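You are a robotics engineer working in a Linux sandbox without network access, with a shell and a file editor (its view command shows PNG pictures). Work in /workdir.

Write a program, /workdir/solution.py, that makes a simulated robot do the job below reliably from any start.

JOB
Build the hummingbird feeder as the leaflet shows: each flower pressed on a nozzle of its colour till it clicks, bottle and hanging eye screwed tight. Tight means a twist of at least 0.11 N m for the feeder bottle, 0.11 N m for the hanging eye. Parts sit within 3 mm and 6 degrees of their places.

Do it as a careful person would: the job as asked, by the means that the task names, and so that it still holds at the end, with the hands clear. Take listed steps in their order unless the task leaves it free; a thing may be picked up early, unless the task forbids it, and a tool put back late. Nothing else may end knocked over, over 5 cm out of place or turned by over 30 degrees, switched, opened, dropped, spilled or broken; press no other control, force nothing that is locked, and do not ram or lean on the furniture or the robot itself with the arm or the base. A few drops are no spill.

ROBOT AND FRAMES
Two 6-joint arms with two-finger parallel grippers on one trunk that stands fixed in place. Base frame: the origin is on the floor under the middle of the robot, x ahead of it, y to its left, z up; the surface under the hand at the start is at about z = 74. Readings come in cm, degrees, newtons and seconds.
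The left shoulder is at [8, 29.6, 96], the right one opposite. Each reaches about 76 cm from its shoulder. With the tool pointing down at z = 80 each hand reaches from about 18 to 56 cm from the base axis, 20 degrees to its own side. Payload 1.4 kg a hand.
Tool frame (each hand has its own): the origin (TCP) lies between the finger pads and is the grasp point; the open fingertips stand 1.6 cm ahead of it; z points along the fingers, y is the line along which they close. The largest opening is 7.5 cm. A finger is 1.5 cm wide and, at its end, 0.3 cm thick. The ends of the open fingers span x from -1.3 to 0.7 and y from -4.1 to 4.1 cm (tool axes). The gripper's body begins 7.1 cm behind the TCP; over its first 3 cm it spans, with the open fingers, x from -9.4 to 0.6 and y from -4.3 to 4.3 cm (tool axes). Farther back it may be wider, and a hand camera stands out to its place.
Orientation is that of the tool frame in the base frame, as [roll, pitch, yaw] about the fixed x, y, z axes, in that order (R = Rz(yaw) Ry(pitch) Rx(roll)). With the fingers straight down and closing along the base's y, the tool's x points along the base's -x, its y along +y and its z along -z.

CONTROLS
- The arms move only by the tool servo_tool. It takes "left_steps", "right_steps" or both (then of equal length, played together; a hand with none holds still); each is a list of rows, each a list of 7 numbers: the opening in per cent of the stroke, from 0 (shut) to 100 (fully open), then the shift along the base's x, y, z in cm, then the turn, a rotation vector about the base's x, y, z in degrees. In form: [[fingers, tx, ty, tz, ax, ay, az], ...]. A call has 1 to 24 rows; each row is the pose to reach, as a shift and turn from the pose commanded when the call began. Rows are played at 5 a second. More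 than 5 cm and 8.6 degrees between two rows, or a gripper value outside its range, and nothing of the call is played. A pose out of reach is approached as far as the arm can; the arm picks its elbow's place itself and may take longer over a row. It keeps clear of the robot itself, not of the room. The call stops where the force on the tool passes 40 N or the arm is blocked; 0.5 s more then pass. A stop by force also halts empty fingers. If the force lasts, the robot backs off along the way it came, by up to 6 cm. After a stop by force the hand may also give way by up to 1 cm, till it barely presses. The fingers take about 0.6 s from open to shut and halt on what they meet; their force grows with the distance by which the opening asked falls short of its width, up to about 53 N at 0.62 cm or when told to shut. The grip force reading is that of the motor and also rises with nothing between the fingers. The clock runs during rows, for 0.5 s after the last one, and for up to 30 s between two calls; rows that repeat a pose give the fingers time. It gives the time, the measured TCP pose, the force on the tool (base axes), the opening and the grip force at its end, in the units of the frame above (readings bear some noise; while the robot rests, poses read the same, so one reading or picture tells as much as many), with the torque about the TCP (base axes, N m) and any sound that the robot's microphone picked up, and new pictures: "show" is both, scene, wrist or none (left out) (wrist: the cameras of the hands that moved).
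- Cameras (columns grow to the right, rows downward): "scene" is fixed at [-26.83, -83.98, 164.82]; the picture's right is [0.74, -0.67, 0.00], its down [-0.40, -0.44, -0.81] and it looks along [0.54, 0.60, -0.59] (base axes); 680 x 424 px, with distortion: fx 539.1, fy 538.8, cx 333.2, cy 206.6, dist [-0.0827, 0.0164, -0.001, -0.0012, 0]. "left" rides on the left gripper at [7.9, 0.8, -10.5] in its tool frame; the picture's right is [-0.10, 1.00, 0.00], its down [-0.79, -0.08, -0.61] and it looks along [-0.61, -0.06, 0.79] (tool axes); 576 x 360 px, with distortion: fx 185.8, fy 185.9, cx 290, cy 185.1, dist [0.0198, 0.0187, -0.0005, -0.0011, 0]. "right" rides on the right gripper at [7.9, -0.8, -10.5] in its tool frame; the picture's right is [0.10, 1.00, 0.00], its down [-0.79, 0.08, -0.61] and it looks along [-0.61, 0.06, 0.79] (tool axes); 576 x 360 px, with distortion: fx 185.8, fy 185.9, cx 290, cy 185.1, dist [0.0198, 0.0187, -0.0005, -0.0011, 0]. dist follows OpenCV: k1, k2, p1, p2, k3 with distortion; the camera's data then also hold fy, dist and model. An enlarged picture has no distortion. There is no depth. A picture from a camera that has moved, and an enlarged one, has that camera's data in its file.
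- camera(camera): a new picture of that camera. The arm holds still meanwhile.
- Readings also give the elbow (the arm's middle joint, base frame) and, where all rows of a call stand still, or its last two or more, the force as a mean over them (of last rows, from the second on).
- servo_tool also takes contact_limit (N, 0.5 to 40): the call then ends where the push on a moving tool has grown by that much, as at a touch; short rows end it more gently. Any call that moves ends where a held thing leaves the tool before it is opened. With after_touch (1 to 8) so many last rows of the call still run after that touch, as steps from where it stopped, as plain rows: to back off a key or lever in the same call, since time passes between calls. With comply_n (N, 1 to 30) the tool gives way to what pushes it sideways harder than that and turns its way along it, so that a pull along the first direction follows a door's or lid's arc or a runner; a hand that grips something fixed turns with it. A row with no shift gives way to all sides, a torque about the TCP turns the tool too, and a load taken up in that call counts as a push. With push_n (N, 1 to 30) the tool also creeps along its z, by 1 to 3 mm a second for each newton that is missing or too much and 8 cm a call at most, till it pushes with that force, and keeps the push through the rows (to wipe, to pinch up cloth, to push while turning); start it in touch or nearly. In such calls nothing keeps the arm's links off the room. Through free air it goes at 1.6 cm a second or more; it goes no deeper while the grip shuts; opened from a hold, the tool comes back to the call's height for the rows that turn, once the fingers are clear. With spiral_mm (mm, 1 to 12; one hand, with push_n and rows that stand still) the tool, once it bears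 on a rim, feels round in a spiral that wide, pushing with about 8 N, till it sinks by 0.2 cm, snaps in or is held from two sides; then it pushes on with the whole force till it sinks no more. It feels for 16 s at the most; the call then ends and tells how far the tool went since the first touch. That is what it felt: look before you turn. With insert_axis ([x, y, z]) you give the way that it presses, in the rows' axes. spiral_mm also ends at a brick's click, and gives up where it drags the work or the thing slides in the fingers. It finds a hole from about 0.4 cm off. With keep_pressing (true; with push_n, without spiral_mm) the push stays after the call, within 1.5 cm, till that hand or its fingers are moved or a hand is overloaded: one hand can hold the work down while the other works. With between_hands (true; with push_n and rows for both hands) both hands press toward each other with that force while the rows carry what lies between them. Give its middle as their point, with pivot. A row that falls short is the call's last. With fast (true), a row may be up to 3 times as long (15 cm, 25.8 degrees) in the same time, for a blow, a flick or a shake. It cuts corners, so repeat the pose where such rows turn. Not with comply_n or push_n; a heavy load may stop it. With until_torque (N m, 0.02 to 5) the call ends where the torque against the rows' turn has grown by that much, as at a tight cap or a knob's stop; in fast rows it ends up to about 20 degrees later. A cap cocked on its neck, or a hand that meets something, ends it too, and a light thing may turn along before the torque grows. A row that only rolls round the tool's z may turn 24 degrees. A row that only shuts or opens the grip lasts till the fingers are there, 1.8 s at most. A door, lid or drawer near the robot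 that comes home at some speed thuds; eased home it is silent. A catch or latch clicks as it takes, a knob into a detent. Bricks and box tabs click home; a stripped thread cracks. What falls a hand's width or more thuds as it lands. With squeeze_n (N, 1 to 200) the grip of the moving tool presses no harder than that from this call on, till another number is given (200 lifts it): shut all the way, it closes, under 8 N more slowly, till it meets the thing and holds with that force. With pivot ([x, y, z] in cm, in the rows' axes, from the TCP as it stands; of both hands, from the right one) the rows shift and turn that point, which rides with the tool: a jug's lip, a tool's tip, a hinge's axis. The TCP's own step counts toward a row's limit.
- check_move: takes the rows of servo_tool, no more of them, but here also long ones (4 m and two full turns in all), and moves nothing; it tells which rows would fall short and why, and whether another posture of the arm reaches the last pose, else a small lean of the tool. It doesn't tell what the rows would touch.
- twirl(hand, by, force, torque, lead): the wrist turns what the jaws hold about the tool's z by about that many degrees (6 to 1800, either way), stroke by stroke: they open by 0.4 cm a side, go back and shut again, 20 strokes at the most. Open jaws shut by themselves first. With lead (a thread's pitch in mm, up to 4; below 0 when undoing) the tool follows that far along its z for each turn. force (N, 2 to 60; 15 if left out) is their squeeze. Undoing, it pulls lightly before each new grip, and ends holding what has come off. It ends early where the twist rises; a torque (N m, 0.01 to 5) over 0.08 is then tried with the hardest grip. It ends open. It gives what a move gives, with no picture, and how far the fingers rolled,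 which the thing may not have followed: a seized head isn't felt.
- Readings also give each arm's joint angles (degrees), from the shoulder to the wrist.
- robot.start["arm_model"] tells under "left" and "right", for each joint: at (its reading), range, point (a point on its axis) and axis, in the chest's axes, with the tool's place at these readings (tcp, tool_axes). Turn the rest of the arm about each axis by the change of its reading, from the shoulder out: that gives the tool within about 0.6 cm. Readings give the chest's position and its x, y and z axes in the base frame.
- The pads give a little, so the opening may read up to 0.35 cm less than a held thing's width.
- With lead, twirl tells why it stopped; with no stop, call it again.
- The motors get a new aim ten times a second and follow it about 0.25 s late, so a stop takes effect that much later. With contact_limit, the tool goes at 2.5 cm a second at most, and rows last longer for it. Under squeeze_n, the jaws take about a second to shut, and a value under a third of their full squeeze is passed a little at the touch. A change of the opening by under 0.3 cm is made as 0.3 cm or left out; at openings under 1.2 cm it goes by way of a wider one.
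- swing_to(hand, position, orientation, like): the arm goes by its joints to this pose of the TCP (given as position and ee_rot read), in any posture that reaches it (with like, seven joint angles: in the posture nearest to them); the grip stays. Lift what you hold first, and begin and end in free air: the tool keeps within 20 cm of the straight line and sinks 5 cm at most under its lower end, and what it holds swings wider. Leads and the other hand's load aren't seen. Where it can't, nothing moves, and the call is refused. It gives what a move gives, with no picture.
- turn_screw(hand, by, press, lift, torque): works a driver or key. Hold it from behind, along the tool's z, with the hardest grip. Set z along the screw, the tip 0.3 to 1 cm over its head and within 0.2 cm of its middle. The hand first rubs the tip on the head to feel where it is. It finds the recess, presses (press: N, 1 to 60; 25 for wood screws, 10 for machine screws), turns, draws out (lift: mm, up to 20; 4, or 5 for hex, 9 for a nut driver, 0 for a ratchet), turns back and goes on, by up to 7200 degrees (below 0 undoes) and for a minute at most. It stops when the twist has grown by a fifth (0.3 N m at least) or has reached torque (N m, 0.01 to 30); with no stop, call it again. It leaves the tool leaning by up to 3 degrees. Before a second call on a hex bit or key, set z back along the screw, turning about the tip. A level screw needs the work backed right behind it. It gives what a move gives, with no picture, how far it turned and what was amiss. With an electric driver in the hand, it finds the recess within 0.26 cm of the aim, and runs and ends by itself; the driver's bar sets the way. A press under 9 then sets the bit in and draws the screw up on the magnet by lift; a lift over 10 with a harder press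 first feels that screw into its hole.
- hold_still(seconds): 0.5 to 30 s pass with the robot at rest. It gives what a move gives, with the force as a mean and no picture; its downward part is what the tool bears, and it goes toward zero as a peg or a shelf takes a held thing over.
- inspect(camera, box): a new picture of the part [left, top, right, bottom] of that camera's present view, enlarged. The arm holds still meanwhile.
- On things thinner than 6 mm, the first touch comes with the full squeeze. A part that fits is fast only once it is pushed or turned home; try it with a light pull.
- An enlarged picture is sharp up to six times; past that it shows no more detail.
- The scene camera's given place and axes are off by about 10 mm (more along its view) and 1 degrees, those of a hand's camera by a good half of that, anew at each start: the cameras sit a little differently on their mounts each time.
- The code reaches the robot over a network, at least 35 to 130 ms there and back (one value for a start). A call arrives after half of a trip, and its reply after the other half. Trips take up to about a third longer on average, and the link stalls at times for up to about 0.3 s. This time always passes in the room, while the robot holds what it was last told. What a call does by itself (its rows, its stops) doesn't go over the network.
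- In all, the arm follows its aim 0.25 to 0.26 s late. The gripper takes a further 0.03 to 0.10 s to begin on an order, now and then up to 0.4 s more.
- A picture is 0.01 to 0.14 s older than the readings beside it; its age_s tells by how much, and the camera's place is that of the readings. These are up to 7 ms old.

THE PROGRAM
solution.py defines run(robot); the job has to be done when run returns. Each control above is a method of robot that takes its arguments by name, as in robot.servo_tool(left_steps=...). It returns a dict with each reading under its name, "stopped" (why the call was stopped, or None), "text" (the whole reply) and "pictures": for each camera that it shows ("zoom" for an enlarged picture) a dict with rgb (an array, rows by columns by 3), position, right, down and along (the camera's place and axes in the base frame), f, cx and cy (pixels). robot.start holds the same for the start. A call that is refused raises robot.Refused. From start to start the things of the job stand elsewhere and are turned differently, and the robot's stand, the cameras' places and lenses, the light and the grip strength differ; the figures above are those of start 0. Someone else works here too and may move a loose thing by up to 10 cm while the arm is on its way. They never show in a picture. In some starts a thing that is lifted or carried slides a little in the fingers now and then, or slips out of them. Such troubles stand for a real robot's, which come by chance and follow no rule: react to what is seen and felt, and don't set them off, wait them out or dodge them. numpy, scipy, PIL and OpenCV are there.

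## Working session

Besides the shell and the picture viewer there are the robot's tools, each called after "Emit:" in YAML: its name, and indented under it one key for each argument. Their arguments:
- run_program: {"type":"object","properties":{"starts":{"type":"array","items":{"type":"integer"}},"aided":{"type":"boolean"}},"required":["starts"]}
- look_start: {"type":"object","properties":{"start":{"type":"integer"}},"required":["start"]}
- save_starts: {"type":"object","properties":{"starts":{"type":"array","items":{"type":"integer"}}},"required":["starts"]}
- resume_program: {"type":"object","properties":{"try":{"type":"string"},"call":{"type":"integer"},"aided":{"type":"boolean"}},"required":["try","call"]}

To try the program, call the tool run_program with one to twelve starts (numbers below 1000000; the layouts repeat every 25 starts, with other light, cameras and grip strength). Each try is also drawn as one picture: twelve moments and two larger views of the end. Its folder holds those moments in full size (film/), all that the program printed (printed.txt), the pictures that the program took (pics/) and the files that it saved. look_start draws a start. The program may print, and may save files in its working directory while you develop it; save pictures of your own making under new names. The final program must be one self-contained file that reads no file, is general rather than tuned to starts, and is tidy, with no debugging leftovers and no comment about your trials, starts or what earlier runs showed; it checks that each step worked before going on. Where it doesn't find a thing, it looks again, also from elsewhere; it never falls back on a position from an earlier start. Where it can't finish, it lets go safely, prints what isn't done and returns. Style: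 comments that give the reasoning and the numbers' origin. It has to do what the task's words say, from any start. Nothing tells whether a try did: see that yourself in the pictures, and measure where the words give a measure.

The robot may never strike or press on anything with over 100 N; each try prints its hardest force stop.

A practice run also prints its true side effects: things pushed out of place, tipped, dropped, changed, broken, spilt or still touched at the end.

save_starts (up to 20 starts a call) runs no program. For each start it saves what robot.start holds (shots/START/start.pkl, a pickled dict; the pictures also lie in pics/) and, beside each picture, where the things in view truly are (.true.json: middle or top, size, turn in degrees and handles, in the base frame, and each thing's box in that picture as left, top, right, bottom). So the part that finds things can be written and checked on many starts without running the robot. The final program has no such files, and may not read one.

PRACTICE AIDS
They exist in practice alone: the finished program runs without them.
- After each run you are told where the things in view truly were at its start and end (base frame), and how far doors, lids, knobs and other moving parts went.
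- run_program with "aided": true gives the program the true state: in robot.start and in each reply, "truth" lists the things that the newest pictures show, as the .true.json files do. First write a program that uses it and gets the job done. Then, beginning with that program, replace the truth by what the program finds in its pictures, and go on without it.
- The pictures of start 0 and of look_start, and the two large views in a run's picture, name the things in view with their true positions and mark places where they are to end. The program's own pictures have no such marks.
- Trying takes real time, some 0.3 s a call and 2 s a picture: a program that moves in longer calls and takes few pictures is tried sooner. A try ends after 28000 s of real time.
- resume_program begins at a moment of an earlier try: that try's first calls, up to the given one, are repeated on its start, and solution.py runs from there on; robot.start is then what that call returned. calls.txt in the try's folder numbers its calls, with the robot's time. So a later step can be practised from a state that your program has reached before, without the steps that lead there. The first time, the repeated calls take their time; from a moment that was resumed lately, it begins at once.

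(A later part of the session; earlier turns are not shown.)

```bash
cd /workdir; cat src/30_vision.py src/35_search.py src/40_beliefs.py
```

```text
# ------------------------------------------------------------------ vision

def picture_pose(picture):
    """The pose of the camera as it was read when the picture was taken."""
    u, _, v = np.linalg.svd(np.array([picture['right'], picture['down'], picture['along']]).T)
    return pose(picture['position'], u @ v)


class View:
    """A picture, with the lens and the believed pose T of the camera that took it."""

    def __init__(self, picture, camera):
        self.camera, self.T = camera, camera.pose()
        self.size = np.array(picture['rgb'].shape[1::-1])
        self.focal = np.array([picture['f'], picture.get('fy', picture['f'])])
        self.centre = np.array([picture['cx'], picture['cy']])
        self.lens = picture.get('dist', np.zeros(5))
        self.rgb = cv2.GaussianBlur(picture['rgb'].astype(np.float32), (0, 0), 0.7)
        # Redness, yellowness and log brightness: steps in them do not depend on how bright the light is.
        r, g, b = cv2.split(self.rgb)
        total = r + g + b + 12
        tints = np.dstack([(r - g) / total, ((r + g) / 2 - b) / total, 0.3 * np.log(total)])
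        self.tints = cv2.GaussianBlur(tints, (0, 0), 0.7)

    @property
    def place(self):
        return self.T[:3, 3]

    def distort(self, xy):
        k1, k2, p1, p2, k3 = self.lens
        x, y = xy[..., 0], xy[..., 1]
        r = np.minimum(x * x + y * y, 4)
        gain = 1 + r * (k1 + r * (k2 + r * k3))
        return np.stack([x * gain + 2 * p1 * x * y + p2 * (r + 2 * x * x),
                         y * gain + p1 * (r + 2 * y * y) + 2 * p2 * x * y], -1)

    def pixels(self, points):
        seen = (np.asarray(points, float) - self.place) @ self.T[:3, :3]
        return self.distort(seen[..., :2] / np.maximum(seen[..., 2:], 1e-3)) * self.focal + self.centre

    def rays(self, pixels):
        aim = (np.asarray(pixels, float) - self.centre) / self.focal
        xy = aim
        for _ in range(8):
            xy = xy + 0.85 * (aim - self.distort(xy))
        return unit(np.concatenate([xy, np.ones_like(xy[..., :1])], -1) @ self.T[:3, :3].T)

    def at_height(self, pixels, z):
        rays = self.rays(pixels)
        return self.place + rays * (z - self.place[2]) / np.minimum(rays[..., 2:], -1e-3)

    def shows(self, pixels, margin=3):
        return ((pixels > margin) & (pixels < self.size - 1 - margin)).all(-1)

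    def scale(self, point):
        """Pixels per cm at a point."""
        return self.focal[0] / max((point - self.place) @ self.T[:3, 2], 1)


def sample(image, pixels):
    return cv2.remap(image, pixels.astype(np.float32), None, cv2.INTER_LINEAR, borderMode=cv2.BORDER_REPLICATE)


class Outline:
    """Points of a body at which the picture should change from one known colour to another."""

    def __init__(self, view, solids, T, others, spacing=4):
        self.view = view
        scale = view.scale(apply(T, solids[0].middle))
        lines = [s.contours(apply(inverse(T), view.place), spacing / scale) for s in solids if s.colour != UNKNOWN]
        local, directions = [np.vstack(part) for part in zip(*lines)]
        points = apply(T, local)
        pixels = view.pixels(points)
        keep = view.shows(pixels)
        local, directions, points, pixels = local[keep], directions[keep], points[keep], pixels[keep]
        normals = unit(view.pixels(points + 0.01 * directions @ T[:3, :3].T) - pixels)[:, ::-1] * [1, -1]
        rays, distance = unit(points - view.place), length(points - view.place)
        aside = view.rays(pixels + 0.25 * normals) - view.rays(pixels)
        both = cast([(solids, T), *others], view.place, unit(np.vstack([rays - aside, rays + aside])))
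        depth, colour, tint = [a.reshape(2, len(rays), *a.shape[1:]) for a in both]
        step = tint[1] - tint[0]
        # In shade, white plastic and bare metal may be as grey as the table, or darker; even so, their rims mostly show.
        white = np.diff((colour == WHITE) * 1.0, axis=0)[0]
        faint = (white != 0) & (length(step) < 0.12)
        step[faint] = np.outer(white[faint], [0, 0, 0.12])
        # A ray a quarter of a pixel inside a round outline meets the surface a little before it.
        in_sight = np.abs(depth.min(0) - distance) < max(0.35, 1.5 / np.sqrt(scale))
        keep = (length(step) > 0.085) & (colour != UNKNOWN).all(0) & in_sight
        self.local, self.normals, step = local[keep], normals[keep], step[keep]
        depth = np.minimum(depth[:, keep], 1e3)
        self.outward = np.where(np.abs(depth[1] - depth[0]) > 0.1, np.sign(depth[1] - depth[0]), 0)
        self.step = step / (step * step).sum(1, keepdims=True)
        # Sun and shadow can turn a step in brightness round, but not a step in colour.
        self.fickle = length(step[:, :2]) < 0.1
        self.trust = np.where((colour[0] == colour[1]) | faint, 0.4, 1.0)[keep]

    def __len__(self):
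        return len(self.local)

    def rises(self, steps, rows=slice(None)):
        """Steps of tint across the points, as shares of the steps expected there."""
        rise = np.einsum('nsk,nk->ns', steps, self.step[rows])
        return np.where(self.fickle[rows, None], np.maximum(rise, -0.5 * rise), rise)

    def scores(self, pixels, width, rows):
        """How well the steps fit for each of many placings (points x placings x 2)."""
        across = width * self.normals[rows, None]
        steps = sample(self.view.tints, pixels + across) - sample(self.view.tints, pixels - across)
        return np.average(np.tanh(self.rises(steps, rows) / 0.5), 0, self.trust[rows])

    def edges(self, pixels, reach):
        """The matching edge across each point, to a fraction of a pixel, and a weight for it."""
        s = np.arange(-reach - 1.5, reach + 1.6, 0.5)
        line = sample(self.view.tints, pixels[:, None] + s[:, None] * self.normals[:, None])
        rise = self.rises(line[:, 4:] - line[:, :-4])
        peak = (rise[:, 1:-1] >= rise[:, :-2]) & (rise[:, 1:-1] > rise[:, 2:])
        rise, s = rise[:, 1:-1], s[3:-3]
        merit = np.where(peak, np.tanh(rise / 0.3) * (1 - 0.5 * (s / (reach + 0.5)) ** 2), 0)
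        best = merit.argmax(1)
        weight = np.where(merit.max(1) > 0, np.clip((rise[np.arange(len(best)), best] - 0.05) / 0.12, 0, 1), 0)
        # Blur mixes the plain colours evenly, so the edge's exact place is taken from those.
        offset, s = s[best], np.arange(-2, 2.1, 0.5)
        for _ in range(2):
            line = sample(self.view.rgb, pixels[:, None] + (offset[:, None] + s)[..., None] * self.normals[:, None])
            rise = np.maximum(np.einsum('nsk,nk->ns', np.diff(line, axis=1), line[:, -1] - line[:, 0]), 0) ** 3 + 1e-9
            offset = offset + rise @ (s[1:] - 0.25) / rise.sum(1)
        return pixels + offset[:, None] * self.normals, weight


class Fit:
    """Where a body's outline best matches a picture, near the pose `expected`.

    `doubt` is the covariance of the change (see nudged) from that pose; `seen` is a pose that
    is already known to match roughly. The result is the change and its covariance, the share of
    the outline that lies on edges (`quality`) and how many standard deviations the change
    amounts to (`surprise`).
    """

    def __init__(self, view, solids, about, expected, doubt, others, seen=None):
        self.view, self.solids, self.about, self.expected, self.others = view, solids, about, expected, others
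        self.doubt, self.change, self.quality, self.count, self.surprise = doubt, np.zeros(6), 0.0, 0, 0.0
        # The shapes are true to about 0.25 mm.
        self.tolerance = max(0.8, 0.025 * view.scale(apply(expected, about)))
        if seen is not None:
            self.change = change_between(expected, seen, about)
        if seen is not None or self.scan():
            self.refine()

    @property
    def T(self):
        return nudged(self.expected, self.change, self.about)

    def outline(self, spacing=4):
        return Outline(self.view, self.solids, self.T, self.others, spacing)

    def misfit(self, outline, edges, change):
        pixels = self.view.pixels(apply(nudged(self.expected, change, self.about), outline.local))
        return ((pixels - edges) * outline.normals).sum(1)

    def scan(self):
        """Try changes on a grid within three standard deviations, finer each time."""
        outline = self.outline(5)
        if len(outline) < 10:
            return False
        rows = np.linspace(0, len(outline) - 1, min(len(outline), 90)).astype(int)
        root = np.linalg.cholesky(self.doubt)
        effect = slopes(lambda c: self.misfit(outline, 0, c), np.zeros(6)) @ root
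        _, strength, axes = np.linalg.svd(effect / np.sqrt(len(outline)), full_matrices=False)
        best, span = np.zeros(6), 3 * strength
        while span.max() > 1.5:
            pitch = 1.2
            while np.prod(2 * (span // pitch) + 1) > 3000:
                pitch *= 1.1
            trials = best + grid(*[np.arange(-n, n + 1) * pitch for n in span // pitch]) / (strength + 1e-9)
            changes = (trials @ axes) @ root.T
            turns = Rotation.from_rotvec(np.radians(changes[:, 3:])).as_matrix()
            arms = (outline.local[rows] - self.about) @ self.expected[:3, :3].T
            points = np.einsum('sij,nj->nsi', turns, arms) + changes[:, :3] + apply(self.expected, self.about)
            merit = outline.scores(self.view.pixels(points), max(1.5, 0.9 * pitch), rows) - 0.006 * (trials ** 2).sum(1)
            best, self.change = trials[merit.argmax()], changes[merit.argmax()]
            span = np.minimum(span, 1.2 * pitch)
        return True

    def refine(self):
        """Robust least squares on the edges. A seventh unknown lets all edges lie a little
        outside or inside the true outline, as blur and glare make them."""
        prior = np.zeros((7, 7))
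        prior[:6, :6], prior[6, 6] = np.linalg.inv(self.doubt), 1 / (0.4 * self.tolerance) ** 2
        x = np.r_[self.change, 0]
        for reach in np.array([3.5, 2.5, 2, 2]) + self.tolerance - 0.8:
            outline = self.outline()
            if len(outline) < 10:
                return
            edges, weight = outline.edges(self.view.pixels(apply(self.T, outline.local)), reach)
            J = np.c_[slopes(lambda c: self.misfit(outline, edges, c), x[:6]), outline.outward]
            for _ in range(3):
                misfit = self.misfit(outline, edges, x[:6]) + x[6] * outline.outward
                w = 0.5 * weight * outline.trust / (1 + (2 * misfit / reach) ** 2) ** 2 / self.tolerance ** 2
                H = J.T @ (J * w[:, None]) + prior
                x = x - np.linalg.solve(H, J.T @ (w * misfit) + prior @ x)
            self.change = x[:6]
        self.covariance, self.count = np.linalg.inv(H)[:6, :6], len(outline)
        self.quality = np.average((np.abs(misfit) < self.tolerance) & (weight > 0.3), weights=outline.trust)
        self.surprise = np.sqrt(self.change @ prior[:6, :6] @ self.change)


# ---------------------------------------------------------------- searching

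CELL = 0.4
TABLE_CELLS = grid(np.arange(18, 82, CELL), np.arange(-62, 62, CELL), [TABLE_Z]).reshape(160, -1, 3)


def resting(tilt, height):
    """A part at rest on the table: the tilt of its axis and the height of its foot."""
    return pose([0, 0, TABLE_Z + height], ry(tilt))


# The ways in which parts come to rest, the most upright first. They follow from the shapes.
STANDING = resting(0, 0)
FLOWER_RESTS = [STANDING, resting(71, .85), resting(180, 2.03)]
RESTS = {BASIN: [STANDING], COVER: [STANDING], HOOD: [STANDING], DISH: [STANDING],
         CUP: [STANDING, resting(90, 2.23), resting(180, 1.9)], YELLOW_FLOWER: FLOWER_RESTS, WHITE_FLOWER: FLOWER_RESTS,
         BOTTLE: [STANDING, resting(90, 2.81)], EYE: [STANDING, resting(86, 1.2) @ pose(R=rz(90)), resting(106, 1.45)]}
# The least sum of quality and likeness for a find; it lies between what a part scores and what
# other things score for it. A plain shape also fits on a richer one (the hood on the cover, the
# eye on a flower or the ball), so the rich ones are searched for first.
LEAST_SCORE = {BASIN: 1.48, COVER: 1.5, HOOD: 1.76, CUP: 1.35, YELLOW_FLOWER: 1.38, DISH: 1.12,
               BOTTLE: 1.38, WHITE_FLOWER: 1.15, EYE: 1.15}


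def blobs(view, part, z):
    """Places at the height z where a view has a patch of the part's colour and size, best first."""
    places = TABLE_CELLS + (z - TABLE_Z) * UP
    pixels, tint = view.pixels(places), TINT[part.colour]
    size = min(part.radius, 6) / CELL
    colour = cv2.GaussianBlur(sample(view.tints, pixels) @ tint / (tint @ tint), (0, 0), 0.4 * size)
    # A patch stands out from two thirds of its surroundings; a sunbeam or the leaflet's edge does not.
    around = [ndimage.shift(colour, step[:2], order=0, mode='nearest') for step in circle(1.9 * size, 0, 12)]
    merit = colour - np.sort(around, 0)[-4]
    peaks = (merit == cv2.dilate(merit, np.ones((7, 7)))) & view.shows(pixels) & (merit > 0.09)
    return places[peaks][np.argsort(-merit[peaks])]


def likeness(view, part, T, others, riders):
    """The correlation of the tints in and round a part with those that it should add to the picture.

    It is 0 if more than a quarter of the part is hidden or outside the picture.
    """
    corners, margin = view.pixels(apply(T, part.skin)), 0.8 * view.scale(T[:3, 3]) + 2
    pixels = grid(*np.linspace(corners.min(0) - margin, corners.max(0) + margin, 44).T)
    rays, shown = view.rays(pixels), view.shows(pixels, 0)
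    distance, colour, tints = cast([(part.solids, T)] + [(solids, T @ U) for solids, U in riders], view.place, rays)
    other_distance, other_colour, behind = cast(others, view.place, rays)
    inside = colour != GROUND
    free = shown & ((other_distance > distance) | (other_colour == GROUND))
    around = shown & ~inside & (other_colour != UNKNOWN)
    if (free & inside).sum() <= 0.75 * inside.sum() or around.sum() < 10:
        return 0.0
    seen, expected = sample(view.tints, pixels[None])[0] - behind, (tints - behind) * inside[:, None]
    seen = seen - np.median(seen[around], 0)
    seen[~inside, 2] = np.maximum(seen[~inside, 2], 0)  # a shadow beside the part does not speak against it
    weights = [1, 1, 0.7]  # sun and shadow make brightness less telling than colour
    return unit((seen[free] * weights).ravel()) @ unit((expected[free] * weights).ravel())


def sighting(view, part, rest, place, others, riders=(), sway=2):
    """(score, pose, rest) of a part that rests with its middle near a place, turned in any way.

    `riders` are the bodies that sit on the part, in its frame; `sway` is the doubt of its tilt.
    """
    def fit_near(T, doubt):
        return Fit(view, part.solids, part.middle, T, doubt, others + [(solids, T @ U) for solids, U in riders])

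    period = part.period if abs(rest[2, 2]) > 0.99 else 360
    count = max(1, int(np.ceil(period / 40)))
    place = view.at_height(view.pixels(place), apply(rest, part.middle)[2])
    # A camera that is two degrees off misjudges the distance of a place on the table by 5 %.
    doubt = np.diag([0.2 + 0.1 * max(2 * part.radius, part.height)] * 3 + [sway, sway, 1 + period / count / 4]) ** 2
    doubt[:3, :3] += np.outer(place - view.place, place - view.place) * 0.05 ** 2
    turns = [pose(R=rz(period * k / count)) @ rest for k in range(count)]
    best = max((fit_near(shifted(T, place - apply(T, part.middle)), doubt) for T in turns), key=lambda fit: fit.quality)
    best = max(best, fit_near(best.T, doubt / 4), key=lambda fit: fit.quality)
    return best.quality + likeness(view, part, best.T, others, riders), best.T, rest


# ----------------------------------------------------------------- beliefs

class Beliefs:
    """One Kalman filter over the errors of arms and cameras and the poses of all parts.

    Its nodes (Scene, Arm, Lens, Thing) each own some of its numbers, and give pose(x) in the
    base frame for any value x of all of them.
    """

    def __init__(self):
        self.x, self.P = np.zeros(0), np.zeros((0, 0))

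    def add(self, deviation, mean=0.0):
        own = np.arange(len(deviation)) + len(self.x)
        self.x, self.P = np.r_[self.x, np.zeros(len(own)) + mean], np.pad(self.P, (0, len(own)))
        self.P[own, own] = np.square(deviation)
        return own

    def fade(self, own, keep, covariance):
        """Keep a share of what is known about some numbers, and add new doubt to them."""
        self.x[own] *= keep
        self.P[own] *= keep
        self.P[:, own] *= keep
        self.P[np.ix_(own, own)] += covariance

    def doubt(self, node, observer, about):
        """How each number moves `node` as seen from `observer`, and the covariance of that."""
        used = np.unique(np.r_[node.numbers(), observer.numbers()])
        here, there = node.pose(), observer.pose()

        def apparent(values):
            x = self.x.copy()
            x[used] = values
            return change_between(here, there @ inverse(observer.pose(x)) @ node.pose(x), about)

        effect = np.zeros((6, len(self.x)))
        effect[:, used] = slopes(apparent, self.x[used])
        return effect, effect @ self.P @ effect.T

    def weigh(self, effect, surprise, noise):
        """Take in a measurement that is off its expected value by `surprise`."""
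        gain = self.P @ effect.T @ np.linalg.inv(effect @ self.P @ effect.T + noise)
        self.x = self.x + gain @ surprise
        self.P = self.P - gain @ effect @ self.P

    def learn(self, effect, fit):
        """Take in a Fit, which has already weighed its picture against the doubt."""
        gain = self.P @ effect.T @ np.linalg.inv(fit.doubt)
        self.x = self.x + gain @ fit.change
        self.P = self.P - gain @ (fit.doubt - fit.covariance) @ gain.T
        self.P = (self.P + self.P.T) / 2


class Node:
    """A pose T in the frame of a parent node (or the base frame), with six numbers for its error."""

    about = np.zeros(3)

    def __init__(self, beliefs, parent, T, deviation):
        self.beliefs, self.parent, self.T = beliefs, parent, T
        self.own = beliefs.add(deviation)

    def numbers(self):
        return self.own if self.parent is None else np.r_[self.own, self.parent.numbers()]

    def local(self, x=None):
        return nudged(self.T, (self.beliefs.x if x is None else x)[self.own], self.about)

    def pose(self, x=None):
        return self.local(x) if self.parent is None else self.parent.pose(x) @ self.local(x)

    @property
    def place(self):
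        return self.pose()[:3, 3]


class Camera(Node):
    def __init__(self, beliefs, name, arm, T, shift, turn):
        super().__init__(beliefs, arm, T, [shift] * 3 + [turn] * 3)
        self.name = name


class Thing(Node):
    """A part on the table (no parent), in a hand (an Arm) or on the feeder (another Thing)."""

    def __init__(self, beliefs, part):
        super().__init__(beliefs, None, np.eye(4), np.zeros(6))
        self.part, self.name, self.about = part, part.name, part.middle
        # `rests` are the ways in which it may be resting when it is searched for. Only things
        # whose shape and turn are well known are `tracked`, that is, measured in every picture.
        self.found, self.rests, self.tracked = False, RESTS[part][-1:] if part in (BOTTLE, EYE) else [STANDING], part is not DISH

    @property
    def known(self):
        return self.found and (not isinstance(self.parent, Thing) or self.parent.known)

    @property
    def middle(self):
        return apply(self.pose(), self.about)

    def carriers(self):
        """The things and the arm that this one rests on, nearest first."""
        above = self.parent.carriers() if isinstance(self.parent, Thing) else []
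        return [] if self.parent is None else [self.parent] + above

    def put(self, parent, T, deviation):
        """Believe the thing at T in its parent's frame, forgetting where it was before."""
        self.found, self.parent, self.T = True, parent, T
        self.beliefs.fade(self.own, 0, self.covariance(deviation))

    def lose(self):
        """It is somewhere else, and may have fallen over."""
        self.put(None, self.pose(), np.zeros(6))
        self.found, self.rests = False, RESTS[self.part]

    def unsettle(self, deviation):
        self.beliefs.fade(self.own, 1, self.covariance(deviation))

    def covariance(self, deviation):
        keep = np.eye(6)
        if not self.part.period:
            keep[3:, 3:] -= np.outer(self.T[:3, 2], self.T[:3, 2])
        return keep @ np.diag(np.square(deviation)) @ keep


def on_table(shift, turn, upright=True):
    """The deviations of a thing that rests on the table: it slides and spins, and rocks if it lies."""
    return [shift, shift, 0.02, 0.15, 0.15, turn] if upright else [shift, shift, 0.05, 1.5, 1.5, turn]
```

```bash
cd /workdir; cat src/50_arm.py src/60_bench.py
```

```text
# -------------------------------------------------------------------- arms

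FULL_GAP = 7.5
EMPTY_GAP = 0.35  # half of the thinnest place that is gripped, the eye's ring
# N m per radian, from the force readings against the joints' lag behind their commands.
JOINT_STIFFNESS = np.array([80, 80, 80, 10, 10, 10])
# What may be wrong in an arm's readings, as (usual value, deviation): the joints' zeros, the
# seat of its foot, the seat of the gripper, sag under its own weight, and a rest that changes
# with the posture. Together they make the 2 to 6 degrees that the readings are said to be off.
ARM_ERRORS = np.array([(0, 2.2)] * 6
                      + [(0, .8), (0, .8), (0, .6), (-.4, 1), (-1.3, 1), (0, 1)]
                      + [(.1, .15), (0, .15), (-.35, .15), (0, .5), (-.3, .5), (0, .5)]
                      + [(.3, .4), (.3, .4), (.5, .6), (.4, .5)]
                      + [(0, .1)] * 3 + [(0, .25)] * 3)
# The play in the gears, as the hand's camera shows it: yaw and shoulder trail their readings by this much.
BACKLASH = np.array([.15, .055, 0, 0, 0, 0])
# How far friction usually holds each joint behind its command, from the readings of free moves.
SLACK = np.array([.3, .85, .42, .38, .28, .35])
# The soft arm swings on after a sudden halt, so the last row of a fine move is split in these shares.
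EASING = (.55, .82, .95)


class Arm:
    """One arm: where its tool truly is, and moves that allow for the joints' friction.

    A joint comes to rest behind its command by its `slack`, in the `way` it last moved, so that
    much is added to every command. Rows are relative to the last command, which cannot be read
    and is lost at a stop; so each move through free air corrects both `command` and `slack`.
    """

    def __init__(self, robot, beliefs, side):
        self.robot, self.beliefs, self.side = robot, beliefs, side
        self.own = beliefs.add(ARM_ERRORS[:, 1], ARM_ERRORS[:, 0])
        self.foot = pose(arm_foot(side) - 6 * UP)
        self.way, self.lag = np.zeros(6), Beliefs()
        self.command_error, self.slack_error = self.lag.add([.4] * 3 + [.8] * 3), self.lag.add([.22] * 6)
        self.opening, self.held = FULL_GAP, None
        self.home = False  # whether the held part is, or may be, fast on the feeder
        self.refuge = None  # the place in free air from which the tool has gone straight into close quarters
        self.command = self.aim = self.q = self.joints_read(robot.start)
        self.gap, self.twist = robot.start[side + '_finger_gap'], 0.0
        mount = inverse(forward(side, self.q)) @ picture_pose(robot.start['pictures'][side])
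        self.camera = Camera(beliefs, side, self, mount, 0.5, 0.6)

    def joints_read(self, reply):
        turn = Rotation.from_euler('xyz', reply[self.side + '_ee_rot'], degrees=True).as_matrix()
        return joints_for(self.side, pose(reply[self.side + '_position'], turn))

    def read(self, reply, ways=0):
        """Take in a reply; `ways` are the signs of those joints' last moves that took up all play."""
        q = self.joints_read(reply)
        q = np.clip(np.where(ways, q - ways, self.q), q - BACKLASH, q + BACKLASH)
        moved = length(q - self.q)
        keep = np.exp(-moved / 30) * (0.85 if moved > 0.2 else 1)
        self.beliefs.fade(self.own[22:], keep, (1 - keep ** 2) * np.diag(ARM_ERRORS[22:, 1] ** 2))
        # Sag and friction change with the load on the joints.
        keep = np.exp(-moved / 60)
        self.lag.fade(self.slack_error, keep, (1 - keep ** 2) * 0.22 ** 2 * np.eye(6))
        self.lag.fade(self.command_error, 1, (0.0015 * moved + 0.025) ** 2 * np.eye(6))
        self.q, self.gap, self.twist = q, reply[self.side + '_finger_gap'], reply[self.side + '_torque'][2]
        self.home = self.home or 'snap' in (reply.get('heard') or '')

    @property
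    def slack(self):
        return np.clip(SLACK + self.lag.x[self.slack_error], 0.05, 1.6)

    def numbers(self):
        return self.own

    def pose(self, x=None, q=None):
        """The true pose of the tool at the joint readings q."""
        errors, q = (self.beliefs.x if x is None else x)[self.own], self.q if q is None else q
        places, tool = skeleton(self.side, q)
        levers = (apply(tool, [-4, 0, -9.5]) - places) @ rz(q[0]) / 30
        q = q + errors[:6] + np.r_[0, errors[18:22] * [*levers[:3, 0], -levers[3, 1]], 0]
        T = self.foot @ pose(errors[6:9], rot(errors[9:12])) @ inverse(self.foot) @ forward(self.side, q)
        return nudged(T @ pose(errors[12:15], rot(errors[15:18])), errors[22:])

    @property
    def place(self):
        return self.pose()[:3, 3]

    def joints(self, T, rounds=2):
        """The joint readings at which the tool truly has the pose T.

        High up, the wrist cannot pitch far enough; the tool then leans out a little, to keep its place.
        """
        q, lean = joints_for(self.side, T), 0
        for _ in range(rounds):
            q = joints_for(self.side, T @ inverse(self.pose(q=q)) @ forward(self.side, q))
        while q[3] > JOINT_HIGH[3] and lean < 8:
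            T, lean = nudged(T, np.r_[0, 0, 0, -rz(q[0])[:, 1]]), lean + 1
            q = joints_for(self.side, T @ inverse(self.pose(q=q)) @ forward(self.side, q))
        return q

    def bearing(self, point):
        return heading(point[:2] - self.foot[:2, 3])

    def distance(self, point):
        return length(point[..., :2] - self.foot[:2, 3])

    def bodies(self, with_links):
        solids = [(finger_solids(self.gap) + [PALM], self.pose())]
        if with_links:
            T = self.pose()
            chain = [self.foot[:3, 3] - 3 * UP, *skeleton(self.side, self.q)[0], apply(T, [-4.4, 0, -10])]
            links = [rod(a, b, 4.5) for a, b in zip(chain, chain[1:])]
            solids.append((links + [rod(apply(T, [0, 0, -12]), apply(T, CAMERA_PLACE), 1.8)], np.eye(4)))
        return solids

    def send(self, poses, ways=0, **options):
        """Play commanded poses as rows, in as many calls as it takes."""
        for first in range(0, len(poses), 24):
            start, batch = forward(self.side, self.command), poses[first:first + 24]
            rows = [[100 * self.opening / FULL_GAP, *change_between(start, T).tolist()] for T in batch]
            try:
                reply = self.robot.servo_tool(**{self.side + '_steps': rows}, **options)
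            except self.robot.Refused as refusal:
                self.aim = self.q
                raise Trouble(f'a move of the {self.side} hand was refused: {refusal}') from refusal
            self.read(reply, ways)
            self.command = joints_for(self.side, batch[-1])
            if reply['stopped'] or 'out of reach' in reply['text']:
                self.lag.fade(self.command_error, 1, np.eye(6))
            if reply['stopped']:
                self.command, self.aim, self.way = self.q, self.q, np.zeros(6)
                raise Trouble(f'the {self.side} hand was stopped: {reply["stopped"]}')
            if self.held is not None and self.gap < EMPTY_GAP:
                thing, self.held, self.aim = self.held, None, self.q
                thing.lose()
                raise Trouble(f'the {thing.name} has left the {self.side} hand')

    def follow(self, path, pace=3.5, push=None, eased=False, fast=False):
        """Go through the joint angles in `path`, at most `pace` cm and 7 degrees a row.

        `push` is the force in N with which the tool shall bear down meanwhile; it is 0 for a
        move that may end in a touch and None for one through free air.
        """
        poses, command, run = [forward(self.side, self.command)], self.command, np.zeros(6)
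        for q in path:
            way = np.where(np.abs(q - self.aim) > 0.1, np.sign(q - self.aim), self.way)
            run = run * (way == self.way) + np.abs(q - self.aim)
            aim = np.clip(q + way * self.slack + self.strain(q, push), JOINT_LOW - 3, JOINT_HIGH + 1)
            poses += self.rows_between(command, aim, pace, 20 if fast else 7)
            command, self.aim, self.way = aim, q, way
        ways = self.way * (run > 0.5)
        end = [nudged(poses[-2], share * change_between(*poses[-2:])) for share in EASING if eased] + [poses[-1]] * 2
        self.send(poses[1:-1] + end, ways, **({'fast': True} if fast else {}))
        if push is None:
            self.learn_lag(ways)
            self.aim = self.q

    def learn_lag(self, ways):
        """Correct the command and the slack of the joints that moved by where the tool has come to rest."""
        here, command = forward(self.side, self.q), forward(self.side, self.command)
        J = slopes(lambda q: change_between(here, forward(self.side, q)), self.q)
        effect = np.c_[np.eye(6), -J * ways]
        # Even the same move ends 1 mm and 0.15 degrees a joint apart; a joint at rest is anywhere in its slack.
        noise = np.diag([.1] * 3 + [.05] * 3) ** 2 + (J * np.where(ways, .15, 1.5 * self.slack) ** 2) @ J.T
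        self.lag.weigh(effect, change_between(command, forward(self.side, self.q + ways * self.slack)), noise)
        self.command = joints_for(self.side, nudged(command, self.lag.x[self.command_error]))
        self.lag.x[self.command_error] = 0

    def strain(self, q, push):
        """How far each joint's command must lead for a force straight down at the TCP."""
        if not push:
            return 0
        levers = slopes(lambda q: forward(self.side, q)[2, 3], q) * np.degrees(0.01)
        return np.degrees(-push * levers / JOINT_STIFFNESS)

    def rows_between(self, a, b, pace, turn=7):
        count = 1
        while True:
            poses = [forward(self.side, q) for q in np.linspace(a, b, count + 1)]
            steps = np.array([change_between(A, B) for A, B in zip(poses, poses[1:])])
            excess = max(length(steps[:, :3]).max() / pace, length(steps[:, 3:]).max() / turn)
            if excess <= 1:
                return poses[1:]
            count = int(count * excess) + 1

    def line(self, T):
        """Joint readings along the straight way to T."""
        start = self.pose(q=self.aim)
        change = change_between(start, T)
        count = int(1 + max(length(change[:3]) / 2, length(change[3:]) / 10))
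        return [self.joints(nudged(start, change * (k + 1) / count)) for k in range(count)]

    def slide(self, T, pace=1.0, push=None, eased=False):
        self.follow(self.line(T), pace, push, eased)

    def settle(self, T, onward, tolerance=0.12):
        """Come to T with every joint's slack taken up in the way it must move next, along `onward`."""
        for _ in range(4):
            q = self.joints(T)
            way = np.where(self.joints(shifted(T, onward)) >= q, 1, -1)
            self.follow([q - 0.7 * way, q], 1.5, eased=True)
            miss = self.place - T[:3, 3]
            if length(np.cross(miss, unit(onward))) < tolerance and length(miss) < 2.5 * tolerance:
                break

    def descend(self, T, pace=1.0):
        """Go straight to T, where the tool may touch something; what it falls short by is asked for once more."""
        way = unit(T[:3, 3] - self.place)
        self.slide(T, pace, 0, eased=True)
        short = (T[:3, 3] - self.place) @ way
        if short > 0.25:
            self.slide(shifted(T, way * min(short, 0.6)), pace, 0, eased=True)

    def relax(self):
        """Stop pressing on whatever the tool touches."""
        self.follow([self.q], push=0)

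    def withdraw(self):
        self.slide(pose(self.refuge, self.pose()[:3, :3]), 1.5)
        self.refuge = None

    def grip(self, opening, **options):
        self.opening = float(np.clip(opening, 0, FULL_GAP))
        self.send([forward(self.side, self.command)] * 3, **options)


# ------------------------------------------------- looking and finding room

# About how many cm the hand moves for a degree of each joint.
JOINT_SWEEP = np.array([.8, .7, .55, .4, .3, .2])
# The leaflet stands at the far side of the table, no nearer than this, and leans back by 1 in 2.
LEAFLET_X = 70
# The room to keep on the way from table, platform, things and leaflet. Over the table it is more
# than the small parts are high, in case one has been moved unseen.
WAY_ROOM = np.array([4.5, 2, 2, 0])
# The share of an outline that must lie on edges. A part that is elsewhere gets a quarter at most; one
# that is there gets two thirds or more, but in the shadow of hand or hood only about a half.
CLEAR, FAINT = 0.55, 0.36


class Bench:
    """The robot at its table: what it believes, how it looks, and how it gets about."""

    def __init__(self, robot):
        self.robot, self.beliefs = robot, Beliefs()
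        self.left, self.right = self.arms = [Arm(robot, self.beliefs, side) for side in SIDE]
        self.scene = Camera(self.beliefs, 'scene', None, picture_pose(robot.start['pictures']['scene']), 1.2, 1.0)
        self.lenses = {camera.name: View(robot.start['pictures'][camera.name], camera)
                       for camera in (self.scene, self.left.camera, self.right.camera)}
        parts = [BASIN, COVER, HOOD, BOTTLE, CUP, EYE] + [YELLOW_FLOWER] * 3 + [WHITE_FLOWER] * 3
        self.things = [Thing(self.beliefs, part) for part in parts]
        self.basin, self.cover, self.hood, self.bottle, self.cup, self.eye, *self.flowers = self.things
        self.dish = Thing(self.beliefs, DISH)
        self.things.append(self.dish)
        self.random = np.random.default_rng(0)

    def other(self, arm):
        return self.right if arm is self.left else self.left

    def family(self, thing):
        """A thing with all that it rests on and all that rests on those, the lowest one first."""
        root = [t for t in [thing] + thing.carriers() if isinstance(t, Thing)][-1]
        return [root] + [t for t in self.things if root in t.carriers()]

    def lens(self, camera):
        """The camera's plain view as it would be now, for working out what it would show."""
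        view = self.lenses[camera.name]
        view.T = camera.pose()
        return view

    def picture(self, camera, points=None):
        """A new picture, enlarged to the given points if there are any."""
        if points is None:
            return View(self.robot.camera(camera=camera.name)['pictures'][camera.name], camera)
        lens = self.lens(camera)
        pixels = np.clip(lens.pixels(points), 0, lens.size)
        # Beyond 6 times, or 32 pixels to the cm, there is no more detail than the shapes have.
        least = max(1 / 6, lens.scale(np.mean(points, 0)) / 32)
        half = lens.size / 2 * np.clip(((np.ptp(pixels, axis=0) + 12) / lens.size).max(), least, 1)
        middle = np.clip((pixels.min(0) + pixels.max(0)) / 2, half, lens.size - half)
        box = np.r_[middle - half, middle + half].astype(int).tolist()
        return View(self.robot.inspect(camera=camera.name, box=box)['pictures']['zoom'], camera)

    def bodies(self, camera, without=()):
        """All that may stand before or behind a thing in that camera's pictures."""
        bodies = [(thing.part.solids, thing.pose()) for thing in self.things if thing.known and thing not in without]
        for arm in self.arms:
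            bodies += arm.bodies(with_links=arm is not camera.parent)
        return bodies + [([PLATFORM], np.eye(4))]

    def match(self, view, thing, seen=None):
        """Fit a thing's outline in a view, within what is believed of both."""
        view.T = view.camera.pose()
        effect, doubt = self.beliefs.doubt(thing, view.camera, thing.about)
        # No single picture is trusted beyond 0.2 mm and a sixth of a pixel, or 0.3 % in depth.
        ray = thing.middle - view.place
        doubt[:3, :3] += np.eye(3) * (0.02 + 0.16 / view.scale(thing.middle)) ** 2 + np.outer(ray, ray) * 0.003 ** 2
        doubt[3:, 3:] += np.eye(3) * 0.2 ** 2
        others = self.bodies(view.camera, [thing])
        return effect, Fit(view, thing.part.solids, thing.about, thing.pose(), doubt, others, seen)

    def measure(self, view, thing, shaded=False):
        """Learn from a thing's outline in a view; false if it is not there."""
        effect, fit = self.match(view, thing)
        shaded = shaded or thing.parent in self.arms or (fit.count > 120 and len(self.family(thing)) > 1)
        if fit.quality < (FAINT if shaded else CLEAR) or fit.surprise > 5.5:
            return False
        self.beliefs.learn(effect, fit)
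        return True

    def measure_all(self, view, things):
        """Measure those things that the view takes in, large ones first; returns those seen."""
        things = [t for t in things if t.known and t.tracked and view.shows(view.pixels(t.middle), -3 * view.scale(t.middle))]
        things.sort(key=lambda t: -t.part.radius * view.scale(t.middle))
        seen = [thing for thing in things if self.measure(view, thing)]
        if self.cover in things and self.cover.parent is self.basin and self.turn_cover(view):
            self.measure(view, self.cover)
        return seen

    def turn_cover(self, view):
        """Set the cover's believed turn by the colours of its nozzles and flowers; true if it was wrong.

        The outline alone fits every 60 degrees, with yellow and white exchanged.
        """
        riders, points, colours = [flower for flower in self.flowers if flower.parent is self.cover], [], []
        for k in range(6):
            place, colour = nozzle_place(k), (YELLOW, WHITE)[k % 2]
            taken = any(length((flower.local()[:3, 3] - place)[:2]) < 2 for flower in riders)
            points += [place + circle(radius, 2.0 * taken, 8) for radius in (0.8, 1.35)] + [place[None] @ rz(30).T]
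            colours += [colour] * 8 + [colour if taken else RED] * 8 + [RED]
        turns = np.arange(0, 360, 5)
        points = np.vstack([apply(self.cover.pose() @ pose(R=rz(turn)), np.vstack(points)) for turn in turns])
        pixels, view.T = view.pixels(points), view.camera.pose()
        before = cast(self.bodies(view.camera, [self.cover, *riders]), view.place, unit(points - view.place))[0]
        free = (view.shows(pixels) & (before > length(points - view.place))).reshape(len(turns), -1)
        if free.mean() < 0.45:
            return False
        seen, expected = sample(view.tints, pixels.reshape(len(turns), -1, 2))[..., :2], TINT[colours, :2]
        fits = np.array([unit((tints[ok] - tints[ok].mean(0)).ravel()) @ unit((expected[ok] - expected[ok].mean(0)).ravel())
                         for tints, ok in zip(seen, free)])
        if fits.max() < max(0.6, fits[[-1, 0, 1]].max() + 0.12):
            return False
        self.cover.put(self.basin, self.cover.local() @ pose(R=rz(turns[fits.argmax()])), [.08, .08, .05, .3, .3, 4])
        return True

    def look(self, camera, thing):
        """Measure a thing in a picture that is enlarged to it; false if it is not there."""
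        view = self.picture(camera, apply(thing.pose(), thing.about + 1.15 * (thing.part.skin - thing.about)))
        return self.measure(view, thing, thing.part.colour == WHITE and camera is not self.scene)

    def find_fingers(self, arm):
        """The camera sits up to a cm off its given place: fit it to the fingers that it sees."""
        hand = Node(self.beliefs, arm, np.eye(4), np.zeros(6))
        seen = 0
        for opening in (FULL_GAP, 2.5):
            arm.grip(opening)
            view = self.picture(arm.camera, apply(arm.pose(), grid([-3, 1.5], [-opening / 2 - 2.5, opening / 2 + 2.5], [-2, 2])))
            effect, doubt = self.beliefs.doubt(hand, arm.camera, hand.about)
            doubt += np.diag([0.02] * 3 + [0.1] * 3) ** 2
            fit = Fit(view, finger_solids(arm.gap), hand.about, arm.pose(), doubt, [([PALM], arm.pose())])
            if fit.quality > CLEAR:
                self.beliefs.learn(effect, fit)
                seen += 1
        return seen == 2

    def obstacles(self, arm, ignore=()):
        """(pose inverse, bulk cylinders) of all that this arm and its load must not touch.

        What is on the feeder counts even while the feeder is searched for, as it is likely to be near.
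        """
        return [(inverse(t.pose()), t.part.bulk) for t in self.things
                if t.found and t not in ignore and arm not in t.carriers()]

    def load(self, arm):
        """Points on all that the arm carries, in its tool frame."""
        back = inverse(arm.pose())
        return np.vstack([np.zeros((0, 3))] + [apply(back @ t.pose(), t.part.skin) for t in self.things if arm in t.carriers()])

    def room(self, arm, T, obstacles, points=np.zeros((0, 3))):
        """How far hand, forearm and more points of the tool frame are from the table, the
        platform, the obstacles and the leaflet."""
        elbow, pitch = skeleton(arm.side, joints_for(arm.side, T))[0][1:3]
        radii = np.r_[HAND_BALLS[:, 3], np.full(7, 4.0), np.zeros(len(points))]
        points = np.vstack([apply(T, HAND_BALLS[:, :3]), np.linspace(elbow, pitch, 7), apply(T, points)])
        height = points[:, 2] - TABLE_Z
        plate = np.maximum(PLATFORM.corners.min(0) - points, points - PLATFORM.corners.max(0))
        gaps = np.array([height, length(np.maximum(plate, 0)) - 0.5, LEAFLET_X + 0.5 * height - points[:, 0]])
        return np.insert((gaps - radii).min(1), 2, distance_to(obstacles, points, radii))

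    def route(self, arm, T, wanted):
        """Joint readings on a way to T that keeps the `wanted` room, or None.

        Where the straight way is barred, trees grow from both ends till they meet (RRT-connect).
        """
        obstacles = self.obstacles(arm)
        points = np.vstack([self.load(arm)] + [finger_points(gap) for gap in (arm.gap, arm.opening or arm.gap)])
        start, goal, ends = arm.q, arm.joints(T), [arm.pose(), T]
        rooms = [self.room(arm, end, obstacles, points) for end in ends]

        def free(q):
            # Near either end, the need grows from the room that this end has.
            here = arm.pose(q=q)
            needs = [room - 0.3 + 0.25 * length(here[:3, 3] - end[:3, 3]) for room, end in zip(rooms, ends)]
            return (self.room(arm, here, obstacles, points) >= np.min([wanted, *needs], 0)).all()

        def steps(a, b):
            return np.linspace(a, b, int(2 + length((b - a) * JOINT_SWEEP) / 1.5))[1:]

        def grow(tree, target):
            way = min(tree, key=lambda way: length((way[-1] - target) * JOINT_SWEEP))
            for k, q in enumerate(itertools.takewhile(free, steps(way[-1], target))):
                way = way + [q]
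                if k % 3 == 2:
                    tree.append(way)
            return way

        trees, halfway = [[[start]], [[goal]]], forward(arm.side, (start + goal) / 2)
        arches = [goal] + [joints_for(arm.side, shifted(halfway, rise * UP)) for rise in (3, 6, 10, 15)]
        for k in range(300):
            anywhere = start + self.random.random() * (goal - start) + self.random.normal(size=6) * min(3 + k, 25)
            first = grow(trees[k % 2], np.clip(arches[k] if k < len(arches) else anywhere, JOINT_LOW + 1, JOINT_HIGH - 1))
            second = grow(trees[1 - k % 2], first[-1])
            if np.allclose(first[-1], second[-1]):
                way = (first + second[::-1])[::-1 if k % 2 else 1]
                for _ in range(40 if k else 0):
                    i, j = sorted(self.random.integers(len(way), size=2))
                    cut = list(steps(way[i], way[j]))
                    if len(cut) < j - i and all(map(free, cut)):
                        way[i + 1:j + 1] = cut
                return way[2:-1:2] + [goal] if k else [goal]
        return None

    def travel(self, arm, T):
        way = self.route(arm, T, WAY_ROOM) or self.route(arm, T, WAY_ROOM / 2)
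        if way is None:
            raise Trouble(f'there is no free way for the {arm.side} hand')
        arm.refuge, back = None, way[-2::-1] + [arm.q]
        arm.follow(way)
        if length(arm.place - T[:3, 3]) > 2:
            arm.follow(back, push=0)
            raise Trouble(f'the {arm.side} hand did not get where it should')

    def park(self, arm):
        """Out to the side, clear of the other arm and of the scene camera's view."""
        T = pose([16, 55 * SIDE[arm.side], 99], hand_axes(70 * SIDE[arm.side]))
        if length(arm.place - T[:3, 3]) > 3:
            self.travel(arm, T)

    def take_turn(self, arm):
        """Only one arm at a time works over the table."""
        self.park(self.other(arm))


def distance_to(obstacles, points, radii=0.0):
    least = np.inf
    for back, bulk in obstacles:
        local = apply(back, points)
        out = length(local[:, :2])[:, None] - bulk[:, 0]
        over = np.maximum(bulk[:, 1] - local[:, 2:], local[:, 2:] - bulk[:, 2])
        gaps = np.hypot(np.maximum(out, 0), np.maximum(over, 0)) + np.minimum(np.maximum(out, over), 0)
        least = min(least, (gaps.min(1) - radii).min())
    return least
```

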